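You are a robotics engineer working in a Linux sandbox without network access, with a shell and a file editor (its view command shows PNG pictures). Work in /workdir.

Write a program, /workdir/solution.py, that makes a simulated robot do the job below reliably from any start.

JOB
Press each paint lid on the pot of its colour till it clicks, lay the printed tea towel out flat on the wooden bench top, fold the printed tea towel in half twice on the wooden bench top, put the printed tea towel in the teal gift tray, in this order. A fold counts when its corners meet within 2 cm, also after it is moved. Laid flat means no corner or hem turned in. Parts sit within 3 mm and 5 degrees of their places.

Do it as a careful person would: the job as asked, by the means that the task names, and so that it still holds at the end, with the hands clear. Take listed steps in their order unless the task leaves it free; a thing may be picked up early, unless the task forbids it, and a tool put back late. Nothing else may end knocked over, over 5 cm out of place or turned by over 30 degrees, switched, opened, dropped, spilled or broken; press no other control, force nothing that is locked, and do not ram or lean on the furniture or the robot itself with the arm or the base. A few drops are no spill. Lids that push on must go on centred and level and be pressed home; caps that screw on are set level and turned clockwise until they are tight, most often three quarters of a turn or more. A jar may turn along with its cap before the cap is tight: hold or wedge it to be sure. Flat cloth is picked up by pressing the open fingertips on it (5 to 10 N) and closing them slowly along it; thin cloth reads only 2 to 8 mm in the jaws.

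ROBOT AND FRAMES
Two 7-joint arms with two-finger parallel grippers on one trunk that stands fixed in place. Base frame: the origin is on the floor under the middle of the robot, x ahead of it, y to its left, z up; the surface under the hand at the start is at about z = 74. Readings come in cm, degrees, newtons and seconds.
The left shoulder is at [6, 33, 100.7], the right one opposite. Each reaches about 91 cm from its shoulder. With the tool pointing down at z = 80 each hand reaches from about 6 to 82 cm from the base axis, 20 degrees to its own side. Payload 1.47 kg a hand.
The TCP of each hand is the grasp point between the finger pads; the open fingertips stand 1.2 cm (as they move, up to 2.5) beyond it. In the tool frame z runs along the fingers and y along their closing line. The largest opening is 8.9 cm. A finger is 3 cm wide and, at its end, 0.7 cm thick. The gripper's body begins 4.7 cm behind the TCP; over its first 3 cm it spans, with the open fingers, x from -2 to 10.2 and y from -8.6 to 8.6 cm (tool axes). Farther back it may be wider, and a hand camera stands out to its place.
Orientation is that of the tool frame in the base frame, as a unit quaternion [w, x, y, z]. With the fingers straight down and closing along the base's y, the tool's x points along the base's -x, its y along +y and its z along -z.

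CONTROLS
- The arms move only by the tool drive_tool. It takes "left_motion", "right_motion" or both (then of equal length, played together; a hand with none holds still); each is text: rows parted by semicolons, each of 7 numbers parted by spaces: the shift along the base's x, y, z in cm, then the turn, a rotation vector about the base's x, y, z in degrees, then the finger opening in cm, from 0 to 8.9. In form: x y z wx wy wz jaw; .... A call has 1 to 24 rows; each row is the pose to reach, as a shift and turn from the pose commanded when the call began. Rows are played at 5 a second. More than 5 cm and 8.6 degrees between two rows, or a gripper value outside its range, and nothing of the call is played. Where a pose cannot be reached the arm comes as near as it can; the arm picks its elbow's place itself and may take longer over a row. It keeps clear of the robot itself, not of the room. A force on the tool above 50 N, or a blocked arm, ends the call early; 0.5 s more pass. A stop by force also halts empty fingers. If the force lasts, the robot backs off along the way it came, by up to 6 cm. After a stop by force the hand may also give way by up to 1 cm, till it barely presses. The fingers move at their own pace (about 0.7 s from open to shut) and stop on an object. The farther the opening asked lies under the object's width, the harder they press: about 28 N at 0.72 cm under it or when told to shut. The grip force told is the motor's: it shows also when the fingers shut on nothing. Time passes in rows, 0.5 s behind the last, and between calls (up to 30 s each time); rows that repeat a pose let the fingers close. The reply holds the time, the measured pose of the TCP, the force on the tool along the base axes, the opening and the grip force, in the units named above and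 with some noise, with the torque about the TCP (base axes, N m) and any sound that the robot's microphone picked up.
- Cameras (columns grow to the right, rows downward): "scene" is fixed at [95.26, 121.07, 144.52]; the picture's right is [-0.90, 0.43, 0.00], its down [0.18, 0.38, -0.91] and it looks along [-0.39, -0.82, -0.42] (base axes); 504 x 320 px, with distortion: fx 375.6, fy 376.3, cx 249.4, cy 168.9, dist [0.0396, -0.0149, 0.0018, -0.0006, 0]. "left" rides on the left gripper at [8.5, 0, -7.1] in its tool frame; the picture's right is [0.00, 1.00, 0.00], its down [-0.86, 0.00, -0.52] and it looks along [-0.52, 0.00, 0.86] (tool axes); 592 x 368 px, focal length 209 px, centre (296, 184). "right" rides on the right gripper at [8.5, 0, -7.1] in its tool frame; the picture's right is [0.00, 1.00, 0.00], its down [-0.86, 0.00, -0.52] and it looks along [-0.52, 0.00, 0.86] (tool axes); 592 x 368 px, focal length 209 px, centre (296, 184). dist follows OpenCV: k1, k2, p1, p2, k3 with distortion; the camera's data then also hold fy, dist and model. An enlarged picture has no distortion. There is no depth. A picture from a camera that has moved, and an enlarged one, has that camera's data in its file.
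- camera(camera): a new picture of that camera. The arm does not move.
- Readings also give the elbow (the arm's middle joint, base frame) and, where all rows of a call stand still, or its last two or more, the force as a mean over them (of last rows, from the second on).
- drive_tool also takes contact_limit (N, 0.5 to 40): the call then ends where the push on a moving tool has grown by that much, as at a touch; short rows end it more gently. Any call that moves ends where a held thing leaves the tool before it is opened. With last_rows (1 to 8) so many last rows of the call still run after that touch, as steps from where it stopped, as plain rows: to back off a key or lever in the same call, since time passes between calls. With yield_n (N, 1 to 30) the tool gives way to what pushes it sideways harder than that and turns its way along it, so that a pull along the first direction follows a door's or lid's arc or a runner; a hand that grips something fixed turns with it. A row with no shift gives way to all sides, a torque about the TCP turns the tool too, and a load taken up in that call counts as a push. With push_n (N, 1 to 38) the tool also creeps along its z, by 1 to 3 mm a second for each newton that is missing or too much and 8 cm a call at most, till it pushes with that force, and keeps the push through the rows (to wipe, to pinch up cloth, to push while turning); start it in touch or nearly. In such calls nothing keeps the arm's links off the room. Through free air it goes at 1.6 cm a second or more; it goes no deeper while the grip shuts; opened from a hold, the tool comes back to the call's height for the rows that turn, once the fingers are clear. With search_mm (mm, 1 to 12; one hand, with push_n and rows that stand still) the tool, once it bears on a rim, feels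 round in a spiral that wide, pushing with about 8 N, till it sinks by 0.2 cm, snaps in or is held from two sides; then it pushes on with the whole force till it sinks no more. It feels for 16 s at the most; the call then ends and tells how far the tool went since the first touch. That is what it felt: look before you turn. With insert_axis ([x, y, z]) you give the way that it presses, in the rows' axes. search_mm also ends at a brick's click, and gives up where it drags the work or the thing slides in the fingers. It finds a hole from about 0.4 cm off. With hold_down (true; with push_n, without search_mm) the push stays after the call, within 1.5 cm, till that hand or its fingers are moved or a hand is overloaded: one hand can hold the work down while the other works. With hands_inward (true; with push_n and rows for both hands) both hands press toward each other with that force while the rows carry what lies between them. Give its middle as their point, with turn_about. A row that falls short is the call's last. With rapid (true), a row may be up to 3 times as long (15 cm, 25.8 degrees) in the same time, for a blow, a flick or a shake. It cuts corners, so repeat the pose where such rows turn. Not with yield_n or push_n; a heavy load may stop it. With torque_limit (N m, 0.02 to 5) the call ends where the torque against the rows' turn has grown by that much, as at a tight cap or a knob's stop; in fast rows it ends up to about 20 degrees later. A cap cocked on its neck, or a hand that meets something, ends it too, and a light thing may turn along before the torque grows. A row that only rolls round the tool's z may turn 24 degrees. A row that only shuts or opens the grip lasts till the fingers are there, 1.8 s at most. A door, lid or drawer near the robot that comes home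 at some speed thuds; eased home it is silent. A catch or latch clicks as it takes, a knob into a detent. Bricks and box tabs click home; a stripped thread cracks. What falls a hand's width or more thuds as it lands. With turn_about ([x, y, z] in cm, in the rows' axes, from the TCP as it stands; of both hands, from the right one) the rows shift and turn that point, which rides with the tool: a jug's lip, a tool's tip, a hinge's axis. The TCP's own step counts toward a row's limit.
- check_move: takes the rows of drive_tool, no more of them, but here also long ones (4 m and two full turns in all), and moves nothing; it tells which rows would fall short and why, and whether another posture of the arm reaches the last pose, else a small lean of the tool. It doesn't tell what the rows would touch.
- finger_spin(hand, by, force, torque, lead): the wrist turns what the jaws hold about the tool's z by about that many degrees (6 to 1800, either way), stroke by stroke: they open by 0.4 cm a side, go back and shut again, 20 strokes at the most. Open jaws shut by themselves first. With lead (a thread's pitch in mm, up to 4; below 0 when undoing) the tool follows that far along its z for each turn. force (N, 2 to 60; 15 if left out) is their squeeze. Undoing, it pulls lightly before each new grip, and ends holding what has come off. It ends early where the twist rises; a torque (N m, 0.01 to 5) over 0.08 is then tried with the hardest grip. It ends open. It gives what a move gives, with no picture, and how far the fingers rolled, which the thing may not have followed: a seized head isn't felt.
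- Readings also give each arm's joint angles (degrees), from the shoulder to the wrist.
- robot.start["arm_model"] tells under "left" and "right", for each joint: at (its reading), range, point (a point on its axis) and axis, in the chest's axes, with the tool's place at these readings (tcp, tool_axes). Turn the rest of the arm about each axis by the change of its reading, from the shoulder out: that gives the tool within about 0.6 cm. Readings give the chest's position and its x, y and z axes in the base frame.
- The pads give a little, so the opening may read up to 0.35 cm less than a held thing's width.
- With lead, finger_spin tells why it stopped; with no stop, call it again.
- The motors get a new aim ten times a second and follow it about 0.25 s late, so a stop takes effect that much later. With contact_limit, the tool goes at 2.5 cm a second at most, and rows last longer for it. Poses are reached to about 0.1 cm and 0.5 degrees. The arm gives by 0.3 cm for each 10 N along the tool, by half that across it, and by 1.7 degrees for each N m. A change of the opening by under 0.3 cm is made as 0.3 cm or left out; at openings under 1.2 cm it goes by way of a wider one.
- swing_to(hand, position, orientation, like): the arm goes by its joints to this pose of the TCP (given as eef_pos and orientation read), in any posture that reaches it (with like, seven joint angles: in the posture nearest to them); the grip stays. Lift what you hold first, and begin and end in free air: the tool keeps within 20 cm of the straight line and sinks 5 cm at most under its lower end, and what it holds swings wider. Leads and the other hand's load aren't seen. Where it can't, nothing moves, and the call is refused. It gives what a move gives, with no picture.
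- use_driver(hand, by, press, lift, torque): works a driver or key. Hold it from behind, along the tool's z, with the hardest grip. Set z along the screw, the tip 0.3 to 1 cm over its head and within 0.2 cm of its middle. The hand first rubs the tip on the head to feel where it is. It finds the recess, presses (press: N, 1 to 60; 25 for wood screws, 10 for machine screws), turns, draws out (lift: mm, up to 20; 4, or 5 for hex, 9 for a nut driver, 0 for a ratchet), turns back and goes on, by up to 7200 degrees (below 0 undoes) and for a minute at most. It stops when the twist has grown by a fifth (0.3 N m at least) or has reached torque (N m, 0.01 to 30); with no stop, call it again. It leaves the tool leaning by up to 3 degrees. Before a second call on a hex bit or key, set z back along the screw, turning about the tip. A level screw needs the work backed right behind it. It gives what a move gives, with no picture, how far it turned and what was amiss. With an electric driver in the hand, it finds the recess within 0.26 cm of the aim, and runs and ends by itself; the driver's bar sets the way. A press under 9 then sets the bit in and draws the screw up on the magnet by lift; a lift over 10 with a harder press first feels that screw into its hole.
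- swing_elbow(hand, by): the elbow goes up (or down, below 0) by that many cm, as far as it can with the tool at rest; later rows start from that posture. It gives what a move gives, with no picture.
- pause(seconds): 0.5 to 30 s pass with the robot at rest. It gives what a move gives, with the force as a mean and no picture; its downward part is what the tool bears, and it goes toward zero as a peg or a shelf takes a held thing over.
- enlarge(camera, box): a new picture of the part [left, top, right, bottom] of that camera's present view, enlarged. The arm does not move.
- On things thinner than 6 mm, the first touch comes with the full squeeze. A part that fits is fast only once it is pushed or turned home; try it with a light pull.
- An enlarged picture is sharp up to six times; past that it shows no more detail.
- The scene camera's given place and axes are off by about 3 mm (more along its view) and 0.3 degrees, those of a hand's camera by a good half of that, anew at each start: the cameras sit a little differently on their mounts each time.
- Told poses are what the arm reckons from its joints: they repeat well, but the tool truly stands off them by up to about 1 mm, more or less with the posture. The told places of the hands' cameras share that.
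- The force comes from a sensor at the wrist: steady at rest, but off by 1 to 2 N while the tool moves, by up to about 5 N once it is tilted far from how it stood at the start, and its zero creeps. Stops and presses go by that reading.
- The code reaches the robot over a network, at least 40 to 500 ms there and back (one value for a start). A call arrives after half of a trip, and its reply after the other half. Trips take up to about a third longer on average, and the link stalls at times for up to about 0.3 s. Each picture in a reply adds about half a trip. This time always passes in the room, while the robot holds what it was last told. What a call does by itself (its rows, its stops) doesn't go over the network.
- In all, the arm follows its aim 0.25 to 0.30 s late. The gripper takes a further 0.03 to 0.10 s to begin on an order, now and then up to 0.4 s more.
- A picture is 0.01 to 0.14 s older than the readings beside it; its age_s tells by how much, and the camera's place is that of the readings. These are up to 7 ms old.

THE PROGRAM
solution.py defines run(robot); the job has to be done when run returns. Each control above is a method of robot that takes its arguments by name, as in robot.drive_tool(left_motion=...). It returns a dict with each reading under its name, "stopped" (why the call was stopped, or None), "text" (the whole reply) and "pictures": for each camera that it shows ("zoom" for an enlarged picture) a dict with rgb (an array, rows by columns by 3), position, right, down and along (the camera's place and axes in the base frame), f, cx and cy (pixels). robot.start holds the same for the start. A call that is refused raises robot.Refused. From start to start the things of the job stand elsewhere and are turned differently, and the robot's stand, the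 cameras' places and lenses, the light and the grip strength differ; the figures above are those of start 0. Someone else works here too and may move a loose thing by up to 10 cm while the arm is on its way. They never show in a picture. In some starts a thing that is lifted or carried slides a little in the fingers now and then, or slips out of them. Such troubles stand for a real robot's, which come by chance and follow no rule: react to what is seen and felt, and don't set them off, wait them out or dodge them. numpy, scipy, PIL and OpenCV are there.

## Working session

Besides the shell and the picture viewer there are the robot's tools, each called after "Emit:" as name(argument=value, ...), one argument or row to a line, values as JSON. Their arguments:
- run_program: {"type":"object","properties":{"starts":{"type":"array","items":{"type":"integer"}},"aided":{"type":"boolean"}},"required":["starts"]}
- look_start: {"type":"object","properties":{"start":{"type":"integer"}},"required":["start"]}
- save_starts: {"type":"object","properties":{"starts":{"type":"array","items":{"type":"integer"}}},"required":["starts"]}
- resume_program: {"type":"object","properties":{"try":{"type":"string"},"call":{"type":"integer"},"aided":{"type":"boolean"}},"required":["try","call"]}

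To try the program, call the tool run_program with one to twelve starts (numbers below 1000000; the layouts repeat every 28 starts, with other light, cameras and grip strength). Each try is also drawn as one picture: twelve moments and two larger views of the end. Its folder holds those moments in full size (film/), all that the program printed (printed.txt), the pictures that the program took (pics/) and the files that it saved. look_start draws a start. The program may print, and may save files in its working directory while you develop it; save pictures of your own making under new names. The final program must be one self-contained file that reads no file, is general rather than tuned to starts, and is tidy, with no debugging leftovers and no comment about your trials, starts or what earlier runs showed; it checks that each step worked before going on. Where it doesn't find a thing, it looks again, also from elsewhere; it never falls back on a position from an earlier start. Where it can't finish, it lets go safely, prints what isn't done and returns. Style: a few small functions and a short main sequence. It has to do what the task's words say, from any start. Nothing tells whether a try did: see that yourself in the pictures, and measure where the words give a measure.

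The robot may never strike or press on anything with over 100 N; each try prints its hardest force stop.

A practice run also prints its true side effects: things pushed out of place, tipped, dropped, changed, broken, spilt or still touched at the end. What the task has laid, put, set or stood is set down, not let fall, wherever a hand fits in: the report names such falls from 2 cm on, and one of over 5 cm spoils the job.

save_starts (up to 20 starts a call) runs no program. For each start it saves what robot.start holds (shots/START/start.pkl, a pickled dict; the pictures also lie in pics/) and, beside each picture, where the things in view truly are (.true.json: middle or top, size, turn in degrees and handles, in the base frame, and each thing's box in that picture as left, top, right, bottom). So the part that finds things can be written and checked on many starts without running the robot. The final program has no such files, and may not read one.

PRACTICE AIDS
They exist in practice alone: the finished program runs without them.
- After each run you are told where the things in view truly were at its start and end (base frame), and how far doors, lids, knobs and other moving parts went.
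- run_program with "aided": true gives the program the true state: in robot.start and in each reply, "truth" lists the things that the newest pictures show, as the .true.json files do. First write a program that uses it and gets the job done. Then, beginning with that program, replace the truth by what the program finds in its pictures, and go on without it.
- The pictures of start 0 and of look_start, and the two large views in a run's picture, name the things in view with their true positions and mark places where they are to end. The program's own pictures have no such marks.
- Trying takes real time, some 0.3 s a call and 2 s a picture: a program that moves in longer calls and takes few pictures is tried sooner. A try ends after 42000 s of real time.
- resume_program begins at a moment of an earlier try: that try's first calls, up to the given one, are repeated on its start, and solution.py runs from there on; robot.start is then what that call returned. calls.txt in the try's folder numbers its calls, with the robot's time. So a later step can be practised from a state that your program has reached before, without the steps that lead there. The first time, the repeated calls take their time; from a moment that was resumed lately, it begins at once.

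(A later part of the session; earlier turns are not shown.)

```bash
cd /workdir; cat src/cloth.py
```

```text
X, Y = np.eye(2)
FACING = {"left": 270.0, "right": 90.0}
CROSSWISE = {"left": 180.0, "right": 90.0}
BITES, GAP, HEM, INSET, LAYER = (3.0, 3.4, 3.8), 1.2, 2.1, 1.5, 0.13
LET_FALL = (1.3, 0, 0), (2, 0, 0), (2.7, 0, 0.1), (3.4, 0, 0.3), (3.4, 0, 0.8), (3.4, 0, 2), (3.4, 0, 3.2)
PAT_DOWN = (1.3, 0, 0), (2.3, 0, 0.5), (3.4, 0, 0.9), (3.4, 0, 0.9), (2.4, 1, 0.8), (1.4, 2, 0.2), (1.4, 2, 0), (1.4, 2, 1), (1.4, 2, 5.5)
LEAVE = (1.3, 0, 0), (2, 0, 0.3), (2, 0, 1.5), (2, 0, 3.2)
Bite = collections.namedtuple("Bite", "xy out yaw")
Edge = collections.namedtuple("Edge", "way side layers left right")
Grip = collections.namedtuple("Grip", "yaw inset depth skew", defaults=(3.0, 0))
LOOSE_EDGES = [Edge(way, -1, 1, Grip(270, inset), Grip(yaw, 2.5)) for way, yaw in ((90, 90), (22, 270)) for inset in (2.5, 4.5)]
SINGLE_EDGE = Edge(90, -1, 1, Grip(270, 1.9), Grip(90, 1.9))
DOUBLE_EDGE = Edge(0, -1, 2, Grip(270, 2.8, 2.0, 90), Grip(270, 2.8, 3.2))
SPINE = Edge(0, -1, 4, Grip(270, 3.0, 1.8), Grip(270, 3.0, 1.8))


def right_of(v):
    return vec(v[1], -v[0])


def way_of(ends):
    """The way from an edge's right end, which is given last, to its left one."""
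    return unit(ends[0] - ends[1])


def raised(p, by):
    return p + vec(0, 0, by, 0, 0, 0)


def level_reach(hand, p, limit=63.8):
    """The pose, leaning as far as it takes to reach it, but so that both fingertips stay on one level."""
    way = toward(p[3]) * np.sign(toward(p[3]) @ (p[:2] - SHOULDER[hand][:2]))
    p = p.copy()
    for _ in range(15):
        if stretch(hand, p) > limit and way @ unit(p[:2] - SHOULDER[hand][:2]) > 0.3:
            p += vec(0, 0, 0.04, 0, *(2 * way))
    return reachable(hand, p, limit + 0.4)


def levelled(poses, limit=63.8):
    """The poses within reach; a right hand that stands before the left one leans along with it, so that the wrists keep apart."""
    leaning = {h: level_reach(h, p, limit) for h, p in poses.items()}
    if len(poses) == 2 and poses["left"][0] > poses["right"][0] + 8:
        leaning["right"] = level_reach("right", poses["right"] + leaning["left"] - poses["left"], limit)
    return leaning


def abreast(middle, height, span, yaws=FACING, across=Y):
    """Poses for both hands; across points from the right one to the left one."""
    return {h: reachable(h, pose(middle + SIDE[h] * across * span / 2, TOP + height, yaws[h] + heading(across) - 90)) for h in HANDS}


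def over(hand, xy, height, yaw=180.0):
    return {hand: reachable(hand, pose(xy, TOP + height, yaw))}


def apart(bot):
    return norm(bot.pose("left")[:3] - bot.pose("right")[:3])


def carry(bot, *stations, **options):
    """Takes the hands through the stations and makes sure that they got there."""
    stopped = bot.follow({h: [s[h] for s in stations] for h in stations[0]}, **options)["stopped"]
    if stopped or bot.misses(stations[-1]):
        raise Setback(stopped or "a hand fell short")


class Bench:
    """The bench's near edge, the tray, and the middle of the free lane to the right of it."""

    def __init__(self, bot):
        self.bot = bot
        for xy in ((48, 25), (40, 40), (55, 30), (45, 15)):
            self.post = over("left", xy, 42)
            carry(bot, self.post, jaw=OPEN)
            pic = bot.look("left")
            if self.find_tray(pic):
                break
        else:
            raise Setback("the tray is not to be seen")
        self.post = over("left", (48, max(25, self.tray[1] + 2)), 42)
        self.lane = np.clip(0, self.tray[1] - 45, self.tray[1] - 39)
        scene = Scene(pic, TOP, ((10, self.lane - 5), (60, self.lane + 22)))
        self.edge = np.median(scene.xy[np.argmax(ndi.binary_opening(scene.wood, iterations=3) | scene.cloth, 0), 0, 0])
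        self.area = vec(self.edge, self.lane - 27), vec(self.edge + 76, self.tray[1] + 24)

    def find_tray(self, *pics):
        """The tray is what shows teal both on the level of its rim and on that of its foot."""
        levels = [(Scene(pic, TOP), Scene(pic, TOP + TRAY_HEIGHT)) for pic in pics]
        teal = ndi.binary_opening(np.any([foot.teal & rim.teal for foot, rim in levels], 0), iterations=2)
        if not teal.any():
            return False
        middle, size, angle = cv2.minAreaRect(np.float32(levels[0][0].xy[largest(ndi.binary_dilation(teal, iterations=20), teal) & teal]))
        log("TRAYSEEN", vec(*middle), vec(*size), angle, TRUTH.get("towel tray", {}).get("top"), TRUTH.get("towel tray", {}).get("yaw"))
        if abs(np.sort(size) - TRAY_SIZE).max() > 2.5:
            return False
        self.tray, self.tray_way = vec(*middle), toward(nearest_turn(angle + 90 * (size[1] > size[0]), 90, 180))
        return True

    def free(self, xy, margin):
        """Whether these places keep that far from the bench's edge and the tray's walls."""
        beyond_wall = (abs((xy - self.tray) @ np.array([right_of(self.tray_way), self.tray_way]).T) - TRAY_SIZE / 2).max(-1)
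        return (abs(beyond_wall) > margin) & (xy > self.area[0] + margin - (2.5, 0)).all(-1)

    def has_room(self, bite, opening):
        middle, half = bite.xy + bite.out * opening / 2, toward(bite.yaw + 90) * (opening / 2 + 0.3)
        return self.free(np.linspace(middle - half, middle + half), 1.9).all()

    def see(self, hand, around=None, radius=9, height=0.2, plain=0.0):
        if around is None:
            return Scene(self.bot.look(hand), TOP + height, self.area)
        return Scene(self.bot.look(hand), TOP + height, (np.maximum(around - radius, self.area[0]), around + radius), 0.1 if radius < 15 else 0.2, plain)

    def overview(self):
        carry(self.bot, self.post | over("right", (self.edge + 27, self.lane - 6.5), 38, 90), jaw=OPEN)
        self.bot.relax("right")
        self.find_tray(self.bot.look("left"))
        return self.see("right")

    def close_view(self, xy):
        carry(self.bot, self.post | over("right", xy, 22), jaw=OPEN)
        self.find_tray(self.bot.look("left"))
        scene = self.see("right", height=0.5)
        log("FOLDED", vec(*cv2.minAreaRect(np.float32(scene.points()))[1]), scene.area(), TW())
        return scene

    def ends_below(self, guesses, side, height, radius=9):
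        """Each hand's close view of its end of an edge."""
        return np.array([self.see(h, guesses[i], radius, height, 0.01).ends(way_of(guesses), side)[i] for i, h in enumerate(HANDS)])


def above(bites, height):
    return levelled({h: pose(bite.xy, TOP + height, bite.yaw) for h, bite in bites.items()})


def finger_loads(bot, hand, unloaded, spread):
    """The sum of the forces on the two fingertips, and by how much the outer one bears more."""
    force, torque = np.split(bot.wrench(hand) - unloaded, 2)
    torque = 100 * torque - np.cross(TIP * pointing(bot.pose(hand)), force)
    return force[2], 2 * torque[:2] @ right_of(spread) / (spread @ spread)


def stroke(bot, bites, jaws, thickness, base, force, heights=(8, 3.5, 1.5), balanced=False):
    """One fingertip holds the cloth down at the bite, while the other one, farther out and that much lower, goes through these openings."""
    def touching(h, jaw):
        height = bases[h] + drops[h] * (1 - min(jaw, 3) / 6)
        return pose(bites[h].xy + bites[h].out * jaw / 2, TOP + height, bites[h].yaw, -bites[h].out * np.degrees(drops[h] / max(jaw, 3)))

    def at(jaw):
        return {h: advance(touching(h, jaw) + leans[h], TIP - tip_length(jaw)) for h in bites}

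    bases, drops = dict.fromkeys(bites, base + 0.05), dict.fromkeys(bites, thickness)
    hardest = {h: max((raised(touching(h, jaw), 2) for jaw in jaws), key=lambda p: stretch(h, p)) for h in bites}
    leans = {h: p - hardest[h] for h, p in levelled(hardest).items()}
    carry(bot, *({h: reachable(h, raised(p, z), 64.2) for h, p in at(jaws[0]).items()} for z in heights), jaw=jaws[0])
    unloaded, now = {h: bot.wrench(h) for h in bites}, at(jaws[0])
    carry(bot, now, step=0.4)
    for _ in range(6):
        loads = {h: finger_loads(bot, h, unloaded[h], bite.out * (jaws[0] + 0.7)) for h, bite in bites.items()}
        log("LOAD", *[vec(*loads[h], drops[h], bases[h]) for h in bites])
        if all(press > 0.6 * force - 2.7 and (not balanced or press - abs(excess - 1) > 0.55 * force) for press, excess in loads.values()):
            break
        for h, (press, excess) in loads.items():
            tilt = 0.12 * np.clip((1 - excess) / press, -1, 1) if balanced and press > 3 else 0
            drops[h] += tilt
            bases[h] += np.clip((press - force) / 18, -force / 25, 0.6) - tilt / 2
        bot.play({h: [[*motion(now[h], p), jaws[0]]] for h, p in at(jaws[0]).items()})
        now = at(jaws[0])
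    log("PRESS")
    if max(loads.values())[0] > 35:
        raise Setback("the fingers stand on something")
    bot.play({h: [[*motion(now[h], at(jaw)[h]), jaw] for jaw in jaws] for h in bites})


def pinch(bot, bench, bites, opening, thickness, base=0.0, force=7):
    """Ploughs the cloth up against the inner fingertip and lifts it. Returns whether the fingers hold any."""
    if not all(bench.has_room(bite, opening) for bite in bites.values()):
        raise Setback("no room for the fingers")
    stroke(bot, bites, (*np.arange(opening, 1.3, -0.5), 0), thickness, base, force)
    bot.follow({h: [p] for h, p in above(bites, 2.7 + thickness).items()}, step=1.5)
    return all(0.15 < bot.width(h) < 2.5 for h in bites)


def release(bot, outs, steps):
    """Opens outward only, so that the hem between the fingers falls that way; steps give opening, advance and rise."""
    rows = {}
    for h, out in outs.items():
        way, back = rotation(bot.pose(h)).apply([[0, 1, 0], [0, 0, -1]])
        way, back = way * np.sign(way[:2] @ out), back if back[0] < 0 else vec(0, 0, 1)
        rows[h] = [[*(way * jaw / 2 + vec(*out, 0) * ahead + back * max(rise, -way[2] * jaw)), 0, 0, 0, jaw] for jaw, ahead, rise in steps]
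    bot.play(rows)


def grip_spots(bench, scene, hand):
    points = scene.xy[ndi.distance_transform_edt(scene.cloth) * scene.cell > 2.6]
    return points[bench.free(points, 5.2) & (abs(norm(points - SHOULDER[hand][:2]) - 49) < 29) & (SIDE[hand] * (points[:, 1] - bench.lane) > -20)]


def take_anywhere(bot, bench, scene, hand, away_from):
    """Pinches the top layer as far from that point as the hand can."""
    spots = grip_spots(bench, scene, hand)
    if not len(spots):
        raise Setback("the towel is out of reach")
    spot = spots[np.argmax(norm(spots - away_from))]
    yaw = heading(spot - SHOULDER[hand][:2]) + 180
    if stretch(hand, pose(spot, TOP + 3)) < 63.8:
        yaw = nearest_turn(heading(spot - away_from) + 90, 180, 180)
    out = toward(nearest_turn(yaw + 90, heading(spot - scene.points().mean(0)), 180))
    for opening, *touch in ((4.0, 0, 0.3, 7), (6.0, 0.25, 0, 12)):
        if pinch(bot, bench, {hand: Bite(spot - out * opening / 2, out, yaw)}, opening, *touch):
            return
    raise Setback("the fingers did not get the towel")


def take_corner(bot, bench, hand, corner, depth, yaw):
    bite = Bite(corner.xy + corner.short * INSET + corner.long * depth, -corner.long, nearest_turn(heading(corner.short), yaw, 180))
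    held = bench.has_room(bite, depth + GAP) and pinch(bot, bench, {hand: bite}, depth + GAP, LAYER)
    zoom(bot, [hand], "corner")
    return held


def drop_end(bot, hand):
    carry(bot, over(hand, bot.pose(hand), 2.5, bot.pose(hand)[3]), step=3)
    bot.play({hand: [[0, 0, rise, 0, 0, 0, 3.5] for rise in (0, 3, 7)]})


def fetch(bot, bench):
    """The left hand brings the towel into the lane. Returns the right hand's view of it and where it was let go."""
    for offset in (8, -12, 24):
        carry(bot, over("left", bench.tray + (15, offset), 30, 270) | over("right", (bench.edge + 22, bench.lane - 32), 30, 90))
        scene = bench.see("left", height=2)
        if len(grip_spots(bench, scene, "left")):
            break
    take_anywhere(bot, bench, scene, "left", scene.points().mean(0) + (10, 10))
    end = vec(bench.edge + 50, bench.lane + 22)
    carry(bot, over("left", bot.pose("left")[:2] - (4, 4), 36), over("left", (bench.edge + 5, bench.lane + 2), 46))
    carry(bot, over("left", end, 8), step=3.5)
    drop_end(bot, "left")
    carry(bot, bench.post | over("right", (bench.edge + 20, bench.lane + 3), 23, 90), jaw=OPEN)
    bot.relax("right")
    scene = bench.see("right")
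    log("FETCHED", TW())
    return scene, end


def trail(bot, bench, scene, away_from):
    """The right hand drags the towel up over the bench's edge, so that a corner comes last. Returns how far it went."""
    start, end = vec(bench.edge - 5, min(bench.lane + 10, 0)), vec(bench.edge + 57, bench.lane - 13)
    take_anywhere(bot, bench, scene, "right", away_from)
    carry(bot, over("right", bot.pose("right"), 15), over("right", (bench.edge + 13, bench.lane), 50), over("right", start, 58))
    carry(bot, over("right", start, 44), over("right", (start + end) / 2, 20), over("right", end, 8), over("right", end - (17, 9), 17), step=4.2)
    bot.relax("right")
    return start, end


def take_tip(bot, bench, start, end):
    """The left hand takes the trailing corner, if that is far enough from the right one. Returns how far."""
    for depth in BITES:
        carry(bot, over("left", start + (17, 0), 23, 270), jaw=OPEN)
        scene = bench.see("left", start + (17, -7), 22)
        if scene.area() < 10:
            return 0
        tip = scene.farthest(start - end)
        inward = unit(scene.points()[norm(scene.points() - tip) < 8].mean(0) - tip)
        seen = [c for c in scene.corners() if norm(c.xy - tip) < 4]
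        log("TIP", depth, norm(tip - end), [(np.round(c.xy, 1).tolist(), round(c.flaw, 2)) for c in scene.corners(1)], bot.width("right"), DIST(bot.pose("right")), DIST(vec(*tip, TOP)))
        if norm(tip - end) < 42:
            return 0
        if take_corner(bot, bench, "left", seen[0] if seen else Corner(tip - right_of(inward) * INSET, inward, right_of(inward), 1), depth, 240):
            return norm(tip - end)
    return 0


def take_diagonal(bot, bench, scene):
    """Returns a span that the hands can spread to."""
    scene, end = (scene, scene.points().mean(0)) if len(grip_spots(bench, scene, "right")) else fetch(bot, bench)
    for _ in range(4):
        start, end = trail(bot, bench, scene, end)
        length = take_tip(bot, bench, start, end)
        if length:
            return min(length - 2.5, 44)
        carry(bot, bench.post | over("right", end - (10, 0), 6), jaw={"left": OPEN})
        drop_end(bot, "right")
        scene = bench.overview()
    raise Setback("no two opposite corners found")


def lay_diagonal(bot, bench, span):
    """Laid down by its diagonal the towel shows its other corners. The right hand lets go."""
    near = vec(max(bench.edge + 6, 29), bench.lane + 20 - span / 2)
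    carry(bot, abreast(near + (20, 0), 39, span, CROSSWISE), abreast(near + (36, 0), 37, span, CROSSWISE))
    carry(bot, *(abreast(near + (x, 0), z, span, CROSSWISE) for x, z in ((20, 20), (6, 7), (0, 4.5))), step=4)
< truncated lines 295-309 >
...(ear, -right_of(short), short, 1)


def take_ear(bot, bench, span):
    """The right hand changes from the diagonal to the short edge."""
    for again in (False, True):
        if again:
            take_anywhere(bot, bench, bench.see("right"), "right", bot.pose("left")[:2])
        lay_diagonal(bot, bench, max(apart(bot), span - 3) if again else span)
        for depth in BITES:
            ear = find_ear(bot, bench)
            if not ear:
                break
            if take_corner(bot, bench, "right", ear, depth, 160):
                return
    raise Setback("the fingers did not get the corner")


def pull_taut(bot, bench, yaws, limit):
    """Returns the span at which the held edge is taut, and how it twists the left hand."""
    middle, span = vec(bench.edge + 14, bench.lane + 2), np.clip(apart(bot), 23, 26)
    carry(bot, abreast(middle, 27, span, yaws))
    slack, twist = bot.force("left")[1], bot.state["left_ft_torque"][2]
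    while span < limit and slack - bot.force("left")[1] < 4:
        span += 2.5 if span < 27 else 1.2
        carry(bot, abreast(middle, 27, span, yaws))
    log("NOTE U%.1f/%.1f/%.2f" % (span, slack - bot.force("left")[1], bot.state["left_ft_torque"][2] - twist))
    return min(span, limit, SHORT - 2 * INSET), bot.state["left_ft_torque"][2] - twist


class Hold:
    """The way both hands hold an edge of the towel, and where they have to be for any other place of it."""

    def __init__(self, edge, ends, deeper=0.0):
        self.edge, self.ends, self.deeper = edge, ends, deeper
        self.length = norm(ends[0] - ends[1])
        self.bites = self.bites_for(ends.mean(0), way_of(ends), edge.side)
        self.opening = max(toward(grip.skew) @ (grip.depth, grip.inset) for grip in edge[-2:]) + deeper + GAP

    def bites_for(self, middle, across, side):
        """Side is 1 or -1 for an edge that lies facing to the right or left of its way, and 0 for one that the towel hangs from."""
        bites, turn = {}, nearest_turn(heading(across), self.edge.way) - 90
        for h, grip in zip(HANDS, self.edge[-2:]):
            ways = np.array([side * right_of(across), SIDE[h] * across])
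            out = toward(grip.skew) @ ways
            xy = middle + (-grip.depth, self.length / 2 - grip.inset) @ ways - out * self.deeper
            bites[h] = Bite(xy, out, grip.yaw + turn + side * SIDE[h] * grip.skew)
        return bites

    def poses(self, middle, across, side, height):
        return {h: reachable(h, pose(bite.xy, TOP + height, bite.yaw), 62.2) for h, bite in self.bites_for(middle, across, side).items()}

    def lifted(self, back, height, flat=1):
        across = way_of(self.ends)
        return self.poses(self.ends.mean(0) - self.edge.side * right_of(across) * back, across, self.edge.side * flat, height)

    def possible(self, bench):
        return (way_of(self.ends) @ toward(self.edge.way) > 0.85 and 15.5 < norm(self.bites["left"].xy - self.bites["right"].xy) < SHORT
                and all(bench.has_room(bite, self.opening) and 22.5 < norm(bite.xy - SHOULDER[h][:2]) < 77 for h, bite in self.bites.items()))


def close_on(bot, bench, hold):
    """Returns whether all layers came up with the fingers."""
    thickness, force = {1: (LAYER, 7), 2: (0.21, 13), 4: (0.42, V.get('force', 13))}[hold.edge.layers]
    stroke(bot, hold.bites, (*np.arange(hold.opening, 1.3, -0.5), 0), thickness, 0, force, (5.5, 3, 1.5), hold.edge.layers > 1)
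    far = np.argmax(hold.ends[:, 0])
    if hold.edge.layers > 1:
        zoom(bot, [HANDS[far]], "shut")
        log("SHUT", bot.pose(HANDS[far])[:3], TW())
    with contextlib.suppress(Setback):
        if hold.edge.layers == 1:
            carry(bot, above(hold.bites, 2.8), step=1.5)
            return min(map(bot.width, HANDS)) > 0.15
        if hold.edge.layers == 4:
            carry(bot, hold.lifted(0, 2.5), hold.lifted(0, 6.5), step=2)
            return bot.width("left") > 0.29 and bot.width("right") > 0.15
        carry(bot, hold.lifted(0, 2.5), hold.lifted(7, 6.5, 0.45), step=2)
        behind = bench.see(HANDS[far], hold.ends[far], 12).cover(hold.ends[far] - 2 * X, 4)
        log("BEHIND", behind)
        return min(map(bot.width, HANDS)) > 0.15 and behind < 0.06
    return False


def take_edge(bot, bench, scene, edge):
    """Lifts all layers of the edge by its two ends."""
    hold = Hold(edge, scene.ends(scene.axis(toward(edge.way)), edge.side))
    for deeper in (0, 0.6, 1.2):
        carry(bot, above(hold.bites, 10), jaw=OPEN)
        hold = Hold(edge, bench.ends_below(hold.ends, edge.side, 0.4 if edge.layers == 1 else 1.1), deeper)
        log("ENDS", edge.layers, deeper, *hold.ends, TW())
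        if not hold.possible(bench):
            raise Setback("the edge is out of shape")
        held = close_on(bot, bench, hold)
        zoom(bot, HANDS, "edge")
        log("HELD", held, *[bot.width(h) for h in HANDS], *[bot.pose(h)[:3] for h in HANDS], TW())
        if held:
            return hold
        carry(bot, hold.lifted(-0.3, 2), hold.lifted(-0.5, 0.3 + 0.1 * edge.layers), step=1.5)
        release(bot, {h: bite.out for h, bite in hold.bites.items()}, LET_FALL)
    raise Setback("the fingers did not get the whole edge")


def set_down(bot, goal, out):
    carry(bot, *({h: p + vec(*(-back * out), rise, 0, 0, 0) for h, p in goal.items()} for back, rise in ((2, 3), (0, 1.2), (0, 0.4), (0, 0))), step=2.5)


def comb_out(bot, bench, yaws, span):
    """Hangs the towel in front of the bench, draws it up over the edge and lays it down at full length."""
    length, tail = LONG - HEM, vec(max(bench.edge + 4, 27), bench.lane)
    too_far = norm(tail + (LONG, span / 2) - SHOULDER["left"][:2]) - 80
    tail[1] += np.clip(too_far, 0, 2)
    way = toward(np.clip(1.5 * (too_far - 4), 0, 4.5))
    grip = span, yaws, -right_of(way)
    front, end = tail - way * (tail[0] - bench.edge + 5), tail + way * length
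    carry(bot, abreast(front + (15, 2), 30, span - 1, {h: (bot.pose(h)[3] + yaws[h]) / 2 for h in HANDS}), abreast(front, LONG + 2, *grip))
    carry(bot, *(abreast(xy, z, *grip) for xy, z in ((front, LONG - 10), (front + 31 * way, 7), (end - 6 * way, 4))), step=3.8)
    set_down(bot, {h: p - vec(*(2.7 * way), 0, 0, 0, 0) for h, p in abreast(end + 2.7 * way, 0.85, *grip).items()}, way)
    release(bot, dict.fromkeys(HANDS, way), PAT_DOWN)
    log("COMBED", tail, TW())


def loose_edge(bench, scene):
    """A short edge that the hands can take, with an end that the print shows to be a corner."""
    for edge in LOOSE_EDGES if scene.area() > 0.62 * LONG * SHORT else ():
        across = scene.axis(toward(edge.way))
        ends = scene.ends(across)
        known = any(norm(c.xy - end) < 3 and abs(c.short @ across) > 0.8 for c in scene.corners(0.6) for end in ends)
        if known and Hold(edge, ends).possible(bench):
            return edge


def spread(bot, bench, scene, edge):
    """Combs the towel out by this loose edge, or else by a short edge that is first found in the heap."""
    if edge:
        take_edge(bot, bench, scene, edge)
        yaws = {"left": edge.left.yaw, "right": edge.right.yaw}
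        comb_out(bot, bench, yaws, pull_taut(bot, bench, yaws, SHORT - edge.left.inset - edge.right.inset)[0])
    else:
        take_ear(bot, bench, take_diagonal(bot, bench, scene))
        span, twist = pull_taut(bot, bench, CROSSWISE, SHORT - 2)
        comb_out(bot, bench, FACING | {"left": 90 if twist < 0 and span > 25 else 270}, span)


def flatten(bot, bench):
    passes = 0
    for turn in range(14):
        scene = bench.overview()
        edge = passes < 3 and loose_edge(bench, scene)
        log("VIEW_flat", turn, scene.lies_flat(), edge and edge.way, scene.cloth.sum() * 0.04 / 1680, TW(), [(np.round(c.xy, 1).tolist(), round(c.flaw, 2)) for c in scene.corners(1)])
        if passes and scene.lies_flat() and Hold(SINGLE_EDGE, scene.ends(scene.axis(Y))).possible(bench):
            return scene
        LATE(bot)
        passes = passes + 1 if edge else 0
        try:
            spread(bot, bench, scene, edge)
        except Setback as trouble:
            log("SETBACK", trouble, [f.name for f in _tb.extract_tb(trouble.__traceback__)][1:])
            let_go(bot, bench)
            passes *= 3
    raise Setback("the towel does not lie flat")


def lay_edge(bot, hold, middle, across, side, height, steps):
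    bites = hold.bites_for(middle, across, side)
    set_down(bot, hold.poses(middle, across, side, height), side * right_of(across))
    zoom(bot, HANDS, "down")
    log("DOWN", *[bot.pose(h)[:3] for h in HANDS], TW())
    release(bot, {h: bite.out for h, bite in bites.items()}, steps)
    zoom(bot, HANDS, "loose")
    log("LOOSE", TW())
    carry(bot, hold.poses(middle, across, side, 5), hold.poses(middle, across, side, 10))


def turn_over(bot, bench, scene, edge, low, high, arc, level):
    """Lifts the edge toward the opposite one, whose middle is first drawn within these bounds. Returns the hold and the ends of the lower half."""
    ends = scene.ends(scene.axis(toward(edge.way)), -edge.side)
    across, hold = way_of(ends), take_edge(bot, bench, scene, edge)
    ends += ends.mean(0).clip(low, high) - ends.mean(0)
    carry(bot, *(hold.poses(ends.mean(0) - right_of(across) * back, across, side, height) for back, height, side in arc), step=2.8)
    ends = bench.ends_below(ends, 1, level, 8.5)
    log("TAILS", *ends, norm(ends[0] - ends[1]) - hold.length, TW())
    if abs(norm(ends[0] - ends[1]) - hold.length) > 3:
        raise Setback("the lower half is out of shape")
    return hold, ends


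def fold_along(bot, bench, scene):
    """Turns the near half over onto the far one."""
    arc = (29, 26, 0), (22, 20.5, 0), (14, 13, 0)
    hold, ends = turn_over(bot, bench, scene, SINGLE_EDGE, None, (max(bench.edge + 28, 55), bench.tray[1] - 40), arc, 0.4)
    ends += np.outer(V["beyond1"], right_of(way_of(ends)))
    middle, across = ends.mean(0) - V["aside1"] * way_of(ends), way_of(ends)
    carry(bot, hold.poses(middle - right_of(across) * 6, across, 1, 7), step=2.8)
    lay_edge(bot, hold, middle, across, 1, 0.95, PAT_DOWN)
    return bench.close_view(middle - X * LONG / 4)


def fold_across(bot, bench, scene):
    """Turns the left half over onto the right one."""
    arc = (25, 13, 0), (16, 12, 0), (10, 9, 0.4), (6, 7, 0.7)
    hold, ends = turn_over(bot, bench, scene, V["double"], (0, min(-12, bench.tray[1] - 38)), None, arc, 1.1)
    across = way_of(ends)
    middle = ends[0] + across * (V["along2"] - hold.length / 2) + right_of(across) * V["beyond2"]
    lay_edge(bot, hold, middle, across, 1, 0.88, LET_FALL)
    return bench.close_view(middle + Y * SHORT / 4)


def sweep(bot, pin, start, end, level, force):
    """The right hand holds the layers down, while the left one strokes their slack out from start to end."""
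    yaw = nearest_turn(heading(end - start) + 90, 270, 180)
    now = levelled({"left": pose(end, level + 2.5, yaw), "right": pose(pin, level + 2.5, yaw)})
    now["left"][:2] = start
    carry(bot, {h: reachable(h, raised(p, 5)) for h, p in now.items()}, now, jaw=0)
    unloaded, forces = {h: bot.force(h)[2] for h in HANDS}, {"left": force, "right": 11}
    rises = dict.fromkeys(HANDS, -2.1)
    for _ in range(7):
        bot.play({h: [[0, 0, rise * part, 0, 0, 0, 0] for part in ((0.6, 0.8, 1) if rise < -1 else (1,))] for h, rise in rises.items()})
        excess = {h: (bot.force(h)[2] - unloaded[h]) / forces[h] - 1 for h in HANDS}
        log("PINS", *[vec(bot.force(h)[2] - unloaded[h], bot.pose(h)[2] - level) for h in HANDS])
        if max(map(abs, excess.values())) < 0.3:
            break
        rises = {h: np.clip(excess[h] * forces[h] / 18, -0.3, 0.6) for h in HANDS}
    bot.play({"left": [[*shift, 0, 0, 0, 0, 0] for shift in np.linspace((0, 0), end - start, int(norm(end - start)) + 2)[1:]]})
    carry(bot, {h: reachable(h, raised(bot.pose(h), 4)) for h in HANDS})
    zoom(bot, ["left"], "swept")
    log("SWEPT", TW())


def smooth(bot, bench, scene):
    ends = scene.ends(scene.axis(X), 1)
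    along = way_of(ends)
    for inset in (2.5, 13):
        far, near = ends - right_of(along) * inset
        sweep(bot, near + 1.8 * along, far - 5.5 * along, far + 0.5 * along, TOP, V["sweep"])
    return bench.close_view(ends.mean(0) + Y * SHORT / 4)


def put_in_tray(bot, bench, scene):
    """Lifts the folded towel by its last fold and draws it into the tray over the far wall."""
    hold, across = take_edge(bot, bench, scene, V["spine"]), bench.tray_way
    start, angle, far = hold.ends.mean(0), heading(way_of(hold.ends)), right_of(across)
    way = (0, 0, 11), (0, 0.05, 17), (0.1, 0.3, 21), (0.5, 0.7, 22), (1, 1, 22)
    carry(bot, *(hold.poses(start + (bench.tray + 11.5 * far - start) * gone, toward(angle + (90 - angle) * turned), -1, z) for gone, turned, z in way), step=3.5)
    bot.look("scene"); bot.look("left"); bot.look("right"); log("HUNG", TW())
    descent = (11.5, 17.5), (6, 16), (1.5, 12.5), (-2, 8), (-4.5, 5.5)
    carry(bot, *(hold.poses(bench.tray + far * ahead, across, -1, z) for ahead, z in descent), step=2)
    lay_edge(bot, hold, bench.tray - 8.2 * far, across, -1, 1.1, LEAVE)


def let_go(bot, bench):
    """Lays down in the lane whatever the hands still hold, and lifts them clear."""
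    for h in HANDS:
        bot.relax(h)
    holding = [h for h in HANDS if bot.jaw[h] == 0 and bot.width(h) > 0.08]
    if holding and max(bot.pose(h)[2] for h in holding) > TOP + 8:
        middle = np.mean([bot.pose(h)[:2] for h in HANDS], 0)
        spread = {h: (bot.pose(h)[:2] - middle) * min(1, 45 / apart(bot)) for h in HANDS}
        bot.follow({h: [reachable(h, pose(vec(bench.edge + ahead, bench.lane + 3) + spread[h], TOP + height, bot.pose(h)[3]))
                        for ahead, height in ((16, 42), (36, 25), (36, 5))] for h in HANDS})
    bot.fingers(HANDS, 4)
    for h in sorted(HANDS, key=lambda h: -bot.pose(h)[0]):
        clear = raised(bot.pose(h), max(0, TOP + 14 - bot.pose(h)[2]))
        bot.go(h, *(reachable(h, clear + vec(0, SIDE[h] * aside, 0, 0, 0, 0)) for aside in (0, 10)))


V.update(double=DOUBLE_EDGE, spine=SPINE)


def pack_towel(bot, bench, scene=None):
    scene = scene or flatten(bot, bench)
    finish(bot, bench, fold_along(bot, bench, scene))


def finish(bot, bench, scene):
    put_in_tray(bot, bench, smooth(bot, bench, fold_across(bot, bench, scene)))
    for again in (0, 1):
        carry(bot, over("left", bench.tray + (0, 2), 22, 270) | over("right", (bench.edge + 20, bench.lane - 5), 24), jaw=OPEN)
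        scene = Scene(bot.look("left"), TOP + 0.9, (bench.tray - 18, bench.tray + 18), 0.1)
        log("END", TW())
        if not again:
            ends = scene.ends(scene.axis(bench.tray_way), -1)
            along, out = way_of(ends), right_of(way_of(ends))
            corner = scene.corner(along, out)
            way = unit(1.5 * out + along)
            sweep(bot, ends[1] + 3 * along + 1.8 * out, corner - 8 * way, corner - 2.2 * way, TOP + 0.4, V["sweep"])
```

```bash
cd /workdir; cat src/clothsee.py
```

```text
LONG, SHORT = 48.0, 35.0
STARS = np.array([(2.67 + 10.67 * i, 3.5 + 7 * j) for i in range(2) for j in range(2)])
HEARTS = np.array([(8, 7), (8, 14), (18.67, 7)])
TRAY_SIZE, TRAY_HEIGHT = vec(22.5, 30), 3.5
BENCH_AREA = (10, -70), (105, 75)
Corner = collections.namedtuple("Corner", "xy long short flaw")


def largest(mask, weight=None):
    """The connected part of the mask that holds the most weight."""
    parts, count = ndi.label(mask)
    totals = ndi.sum(mask if weight is None else weight, parts, range(1, count + 1))
    return parts == 1 + np.argmax(totals) if count and max(totals) > 0 else mask & False


def flooded(rgb, inside, outside):
    """The inside, grown up to the sharpest edges that part it from the outside."""
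    return cv2.watershed(np.uint8(rgb), np.int32(np.where(inside, 2, outside))) == 2


def shades(rgb):
    return np.moveaxis(np.log(cv2.GaussianBlur(np.float32(rgb), (0, 0), 0.8) + 5), -1, 0)


def wood_colour(pic):
    """Warmth (red over blue) and blue of the bench top, which is the warmest large thing in the picture."""
    r, g, b = shades(pic["rgb"])
    brown = (r > 4.3) & (abs(r - b - 0.35) < 0.3) & (abs(r - g - 0.63 * (r - b)) < 0.05)
    if not brown.any():
        raise Setback("the bench is not to be seen")
    wood = brown & (r - b > np.percentile((r - b)[brown], 80) - 0.12)
    return np.median((r - b)[wood]), np.median(b[wood])


class Scene(Plan):
    """Wood, tray and towel as one picture shows them on the level z; plain is the weight of cloth that shows no print."""

    def __init__(self, pic, z=TOP, area=BENCH_AREA, cell=0.2, plain=0.0):
        super().__init__(pic, z, *area, cell)
        r, g, b = shades(self.rgb)
        warmth, blue = wood_colour(pic)
        self.clear = self.seen & (np.maximum(r, b) > 4.3)
        self.wood = self.clear & (r - b > warmth - 0.15) & (r - g < 0.45)
        self.teal = self.seen & (g - r > 0.35) & (b - g < 0.3)
        stars = self.clear & (b - g > 0.2) & (b - r > 0.3) & (g - r < 1.3 * (b - g))
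        hearts = self.clear & (r - g > 0.4) & (r - g > 2.8 * (g - b))
        blue = np.median(b[self.wood]) if self.wood.mean() > 0.1 else blue
        paleness = np.where(self.clear & (r - b < warmth - 0.1) & (g - r < 0.2), (warmth - r + b).clip(max=0.4) + b - blue, 0)
        pale, marks = paleness > (0.58 if plain else 0.8), stars | hearts
        sure = ndi.binary_closing(pale | marks, iterations=2)
        cloth = ndi.binary_opening(sure | flooded(self.rgb, sure, paleness < 0.25) & (paleness > 0.45), iterations=2)
        self.printed = pale & ndi.maximum_filter(marks, int(5 / cell))
        self.cloth = ndi.binary_fill_holes(largest(cloth, self.printed + plain * pale))
        self.stars, self.hearts = self.middles(self.clear & (b - g > 0.12) & (b - r > 0.18)), self.middles(hearts)

    def middles(self, marks):
        _, _, stats, middles = cv2.connectedComponentsWithStats(np.uint8(marks & self.cloth))
        return self.low + self.cell * middles[1:, ::-1][stats[1:, -1] * self.cell ** 2 > 1.3]

    def area(self):
        return self.cloth.sum() * self.cell ** 2

    def points(self):
        if self.area() < 4:
            raise Setback("the towel is not to be seen")
        return self.xy[self.cloth]

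    def farthest(self, direction):
        return self.points()[np.argmax(self.points() @ direction)]

    def axis(self, near):
        """The way of the outline's sides that is nearest to this one."""
        return toward(nearest_turn(cv2.minAreaRect(np.float32(self.points()))[2], heading(near), 90))

    def at(self, mask, xy):
        return ndi.map_coordinates(mask, ((np.atleast_2d(xy) - self.low) / self.cell).T, order=0)

    def cover(self, xy, radius):
        return (self.cloth | self.printed)[norm(self.xy - xy) < radius].mean()

    def corner(self, u, v, near=None):
        """The corner of the outline between the sides that face u and v."""
        points = self.points()
        points = points[norm(points - (self.farthest(u + v) if near is None else near)) < 3.5]
        return u * np.percentile(points @ u, 98) + v * np.percentile(points @ v, 98)

    def ends(self, across, side=-1):
        """The left and right end of the side that runs this way and faces to its left (-1) or right (1)."""
        return np.array([self.corner(side * right_of(across), SIDE[h] * across) for h in HANDS])

    def frames(self):
        """For each star, taken as a corner star, the corner that the print implies and the ways of its long and short edge."""
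        for star, heart, turn in itertools.product(self.stars, self.hearts, (1, -1)):
            if 5.2 < norm(heart - star) < 7.4:
                angle = heading(heart - star) - turn * heading(HEARTS[0] - STARS[0])
                axes = np.array([toward(angle), toward(angle + 90 * turn)])
                pairs = [(due, min(seen - star, key=lambda mark: norm(mark - due)))
                         for marks, seen in ((STARS[1:], self.stars), (HEARTS, self.hearts)) for due in (marks - STARS[0]) @ axes]
                angle += np.mean([nearest_turn(heading(mark) - heading(due), 0) for due, mark in pairs if norm(mark - due) < 1.7])
                axes = np.array([toward(angle), toward(angle + 90 * turn)])
                yield star - STARS[0] @ axes, axes

    def flaw(self, xy, axes):
        """How much the outline differs from a square corner here; the tip weighs most."""
        spots = np.mgrid[-3:5:0.25, -3:5:0.25].reshape(2, -1).T
        depth, places = spots.min(1), xy + spots @ axes
        wrong = np.where(depth > 0, ~self.at(self.cloth, places), self.at(self.cloth | ~self.seen, places))
        return np.sum(wrong * (abs(depth) > 0.6) / (1 + norm(spots) / 2)) / 16

    def corners(self, limit=0.25):
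        """The towel's own corners that lie open on the bench."""
        found = []
        for c in sorted((Corner(xy, *axes, self.flaw(xy, axes)) for xy, axes in self.frames()), key=lambda c: c.flaw):
            if c.flaw < limit and all(norm(c.xy - f.xy) > 6 for f in found):
                found.append(c._replace(xy=self.corner(-c.long, -c.short, c.xy)))
        return found

    def tips(self):
        """The four ends of the outline's diagonals, in order round it."""
        return np.array([self.farthest(toward(heading(self.axis((1, 0))) + a)) for a in (45, 135, 225, 315)])

    def lies_flat(self):
        """Whether the whole print shows, with full sides and a margin beyond each corner star."""
        if len(self.stars) < 25 or self.area() < LONG * SHORT:
            return False
        sides = list(zip(self.tips(), np.roll(self.tips(), -1, 0), (LONG, SHORT, LONG, SHORT)))
        gaps = ndi.distance_transform_edt(~self.cloth) * self.cell
        return all(norm(a - b) > full - 2 and self.at(gaps, np.linspace(a, b)).max() < 1.6 and norm(self.stars - a).min() > 2.8 for a, b, full in sides)
```

```bash
cd /workdir; sed -n 290,312p src/cloth.py; cat src/base.py src/geom.py
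```

```text
def lay_diagonal(bot, bench, span):
    """Laid down by its diagonal the towel shows its other corners. The right hand lets go."""
    near = vec(max(bench.edge + 6, 29), bench.lane + 20 - span / 2)
    carry(bot, abreast(near + (20, 0), 39, span, CROSSWISE), abreast(near + (36, 0), 37, span, CROSSWISE))
    carry(bot, *(abreast(near + (x, 0), z, span, CROSSWISE) for x, z in ((20, 20), (6, 7), (0, 4.5))), step=4)
    bot.play({"right": [[0, 0, rise, 0, 0, 0, 3.5] for rise in (0, 3, 7)]})


def find_ear(bot, bench):
    """The corner next to the one in the left hand, if it lies open."""
    hold = bot.pose("left")[:2]
    carry(bot, over("right", hold + (24, -19), 24, 90), jaw=OPEN)
    scene = bench.see("right", hold + (28, -12), 22)
    points = scene.points()
    ear = points[np.argmax(points @ toward(25) - 3 * (norm(points - hold) - SHORT).clip(0))]
    short = unit(hold - ear)
    log("EARS", ear, norm(hold - ear), [(np.round(c.xy, 1).tolist(), round(c.flaw, 2), round(heading(c.short) - heading(short))) for c in scene.corners(1)], DIST(bot.pose("left")), DIST(vec(*ear, TOP)))
    seen = [c for c in scene.corners() if norm(c.xy - ear) < 6 and c.short @ short > 0.6]
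    if norm(ear - hold) > 23 - 2 * bool(seen):
        return seen[0] if seen else Corner(ear, -right_of(short), short, 1)


def take_ear(bot, bench, span):
import collections
import contextlib
import itertools

import cv2
import numpy as np
from scipy import ndimage as ndi
from scipy.spatial.transform import Rotation as Rot

HANDS = ("left", "right")
OTHER = {"left": "right", "right": "left"}
SIDE = {"left": 1.0, "right": -1.0}
SHOULDER = {"left": np.array([6.0, 33.0, 100.7]), "right": np.array([6.0, -33.0, 100.7])}
OPEN = 8.9
TOP = 74.0
TIP = 2.45
STRAIGHT = 23.0
DOWN = Rot.from_matrix(np.diag([-1.0, 1.0, -1.0]))


def vec(*a):
    return np.array(a, float)


def norm(v):
    return np.linalg.norm(v, axis=-1)


def unit(v):
    return v / max(norm(v), 1e-9)


def heading(v):
    return np.degrees(np.arctan2(v[1], v[0]))


def toward(angle):
    return vec(np.cos(np.radians(angle)), np.sin(np.radians(angle)))


def nearest_turn(angle, near, period=360):
    return near + (angle - near + period / 2) % period - period / 2


def tip_length(jaw):
    """How far the fingertips stand beyond the TCP at this opening."""
    return np.sqrt(5.5 ** 2 - (jaw / 2 - 0.9) ** 2) - 3.0


def pose(xy, z, yaw=180.0, lean=(0.0, 0.0)):
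    """Fingertip place, turn about the tool and the lean of the fingers (degrees toward base x and y)."""
    return vec(xy[0], xy[1], z, yaw, lean[0], lean[1])


def rotation(p):
    return Rot.from_rotvec([p[5], -p[4], 0], degrees=True) * Rot.from_euler("z", p[3], degrees=True) * DOWN


def pointing(p):
    tilt = np.radians(norm(p[4:]))
    return vec(*(unit(p[4:]) * np.sin(tilt)), -np.cos(tilt))


def advance(p, distance):
    return p + vec(*(distance * pointing(p)), 0, 0, 0)


def tcp(p):
    return advance(p, -TIP)[:3]


def stretch(hand, p):
    """Distance from shoulder to wrist; the straight arm spans 64.9 cm."""
    z = pointing(p)
    v = p[:3] - (24.7 + TIP) * z - SHOULDER[hand]
    return np.hypot(v @ z, norm(v - (v @ z) * z) - 7.6)


def reachable(hand, p, limit=62.5):
    """The pose, leaning toward or away from the shoulder as far as it takes to reach it."""
    p = p.copy()
    out = p[:2] - SHOULDER[hand][:2]
    p[4:] -= unit(out) * max(0, 19 - norm(out) - 0.5 * (p[2] - TOP)) / 0.3
    for _ in range(40):
        if stretch(hand, p) > limit:
            p[4:] += 2 * unit(out)
    return p


def motion(a, b):
    """Shift of the TCP and rotation vector that lead from one pose to another."""
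    return vec(*(tcp(b) - tcp(a)), *(rotation(b) * rotation(a).inv()).as_rotvec(degrees=True))


def subdivided(paths, step, turn):
    """The hands' paths in equally many short steps."""
    dense = {h: path[:1] for h, path in paths.items()}
    for legs in zip(*(zip(path, path[1:]) for path in paths.values())):
        n = int(max(max(norm(b[:3] - a[:3]) / step, norm(tcp(b) - tcp(a)) / 4.7, norm(b[3:] - a[3:]) / turn) for a, b in legs)) + 1
        while max(norm(motion(p, p + (b - a) / n)[3:]) for a, b in legs for p in (a, b - (b - a) / n)) > turn + 0.4:
            n += 1
        for h, (a, b) in zip(paths, legs):
            dense[h] += list(np.linspace(a, b, n + 1)[1:])
    return dense


class Setback(Exception):
    """A step did not work; the scene has to be looked at again."""


class Bot:
    def __init__(self, robot):
        self.robot = robot
        self.state = robot.start
        self.jaw = {h: min(OPEN, robot.start[h + "_width"]) if robot.start[h + "_finger_force"] < 3 else 0.0 for h in HANDS}

    def pose(self, h):
        w, x, y, z = self.state[h + "_orientation"]
        turn = Rot.from_quat([x, y, z, w])
        z = turn.apply([0, 0, 1])
        lean = unit(z[:2]) * np.degrees(np.arccos(np.clip(-z[2], -1, 1)))
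        ahead = (Rot.from_rotvec([lean[1], -lean[0], 0], degrees=True).inv() * turn).apply([-1, 0, 0])
        tip = vec(*self.state[h + "_eef_pos"]) + TIP * z
        wound = 180 + SIDE[h] * self.state[h + "_joint angles"][6] + heading(tip - SHOULDER[h])
        return pose(tip, tip[2], nearest_turn(heading(ahead), wound), lean)

    def force(self, h):
        return vec(*self.state[h + "_wrist_force"])

    def wrench(self, h):
        return vec(*self.force(h), *self.state[h + "_ft_torque"])

    def width(self, h):
        return self.state[h + "_width"]

    def heard(self, *sounds):
        return any(s in line for line in self.state["text"].splitlines() if line.startswith("heard") for s in sounds)

    def play(self, rows, **options):
        text = {h + "_motion": "; ".join(" ".join("%.3f" % v for v in r) for r in rs) for h, rs in rows.items()}
        self.state = self.robot.drive_tool(**text, **options)
        self.jaw.update({h: rs[-1][6] for h, rs in rows.items()})
        return self.state

    def follow(self, paths, jaw=None, step=4.5, turn=8.0, **options):
        """Moves the hands together through their lists of poses, and goes on where an elbow was only late in making way."""
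        ahead = subdivided({h: [self.pose(h), *path] for h, path in paths.items()}, step, turn)
        jaws = self.jaw | (jaw if isinstance(jaw, dict) else {} if jaw is None else dict.fromkeys(paths, jaw))
        delays = 0
        while len(next(iter(ahead.values()))) > 1:
            if self.play({h: [[*motion(ps[0], p), jaws[h]] for p in ps[1:25]] for h, ps in ahead.items()}, **options)["stopped"]:
                break
            if not self.misses({h: ps[:25][-1] for h, ps in ahead.items()}):
                ahead = {h: ps[24:] for h, ps in ahead.items()}
            elif "would meet" in self.state["text"] and delays < 3:
                for h in ahead if "robot's body" in self.state["text"] else ():
                    self.lift_elbow(h)
                done = np.argmin(sum(norm(np.array(ps[:-1][:24])[:, :3] - self.pose(h)[:3]) for h, ps in ahead.items()))
                ahead = subdivided({h: [self.pose(h), *ps[done + 1:]] for h, ps in ahead.items()}, step, turn)
                delays += 1
            else:
                break
        return self.state

    def misses(self, poses):
        return any(norm(self.pose(h)[:3] - p[:3]) > 2.5 for h, p in poses.items())

    def go(self, h, *poses, **kw):
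        return self.follow({h: poses}, **kw)

    def settle(self, h, goal):
        for _ in range(4):
            if norm(self.pose(h)[:2] - goal[:2]) > 0.04:
                self.go(h, goal)

    def shift(self, h, by, **kw):
        return self.go(h, self.pose(h) + vec(*by, 0, 0, 0), **kw)

    def fingers(self, hands, *jaws, **options):
        return self.play({h: [[0, 0, 0, 0, 0, 0, j] for j in jaws] for h in hands}, **options)

    def relax(self, h):
        """Brings the elbow up; in free air also back, if it has bent through the straight posture or wound round the shoulder."""
        joints = vec(*self.state[h + "_joint angles"])
        like = joints + max(0, STRAIGHT - joints[3]) * vec(0, -1.1, 0, 2, 0, -0.9, 0)
        if abs(joints[2]) > 100:
            like[:3] = joints[0] + joints[2], like[1] * np.cos(np.radians(joints[2])), 0
        with contextlib.suppress(self.robot.Refused):
            if any(like != joints) and self.pose(h)[2] > TOP + 7:
                log("RELAX", h, joints)
                self.state = self.robot.swing_to(hand=h, position=self.state[h + "_eef_pos"], orientation=self.state[h + "_orientation"], like=like.tolist())
        self.lift_elbow(h)

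    def lift_elbow(self, h):
        with contextlib.suppress(self.robot.Refused):
            self.state = self.robot.swing_elbow(hand=h, by=15)

    def look(self, cam, box=None):
        if box is None:
            return self.robot.camera(camera=cam)["pictures"][cam]
        return self.robot.enlarge(camera=cam, box=[int(round(b)) for b in box])["pictures"]["zoom"]


def project(pic, points):
    d = np.asarray(points, float) - pic["position"]
    depth = np.maximum(d @ pic["along"], 1e-3)
    return np.stack([pic["cx"] + pic["f"] * (d @ pic["right"]) / depth,
                     pic["cy"] + pic["f"] * (d @ pic["down"]) / depth], -1) - 0.5


def locate(pic, pixels, z):
    """Where the rays of these pixels meet the level plane at height z."""
    px = np.asarray(pixels, float) + 0.5
    ray = (pic["along"] + (px[..., :1] - pic["cx"]) / pic["f"] * pic["right"]
           + (px[..., 1:] - pic["cy"]) / pic["f"] * pic["down"])
    return pic["position"] + ray * (z - pic["position"][2]) / np.minimum(ray[..., 2:], -1e-3)


def sample(image, pixels):
    px = np.float32(pixels)
    return cv2.remap(image, px[..., 0], px[..., 1], cv2.INTER_LINEAR)


def lab(rgb):
    return cv2.cvtColor(np.float32(rgb) / 255, cv2.COLOR_RGB2Lab)


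class Plan:
    """A picture redrawn as seen from above on the level z; rows run along x, columns along y."""

    def __init__(self, pic, z, low, high, cell):
        self.low, self.cell = np.asarray(low, float), cell
        x, y = np.meshgrid(*(np.arange(a, b, cell) for a, b in zip(low, high)), indexing="ij")
        self.xy = np.dstack([x, y])
        px = project(pic, np.dstack([x, y, np.full(x.shape, z)]))
        self.rgb = sample(np.float32(pic["rgb"]), px)
        self.seen = sample(np.ones(pic["rgb"].shape[:2], np.float32), px) > 0.99

    def around(self, image, radius):
        """The image's values at this distance from each cell, in 16 directions."""
        shifts = [toward(a) * radius / self.cell for a in np.arange(16) * 22.5]
        return np.array([cv2.warpAffine(image, np.float32([[1, 0, -v], [0, 1, -u]]), image.shape[1::-1]) for u, v in shifts])

    def peaks(self, score, least, apart):
        """Cells where the score peaks, the best one last."""
        top = (score == ndi.maximum_filter(score, int(2 * apart / self.cell))) & (score > least)
        return sorted(zip(*np.nonzero(top)), key=lambda i: score[i])


def maximise(score, guess, spread, rounds=12, count=300):
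    """Cross-entropy search; score rates a whole array of candidates at once."""
    random = np.random.default_rng(0)
    best, cover = np.asarray(guess, float), np.diag(np.square(spread, dtype=float))
    for _ in range(rounds):
        tries = np.vstack([best, random.multivariate_normal(best, cover, count)])
        elite = tries[np.argsort(-score(tries))[:count // 8]]
        cover = 0.3 * cover + 0.7 * np.cov(elite.T)
        best = elite[0]
    return best
```

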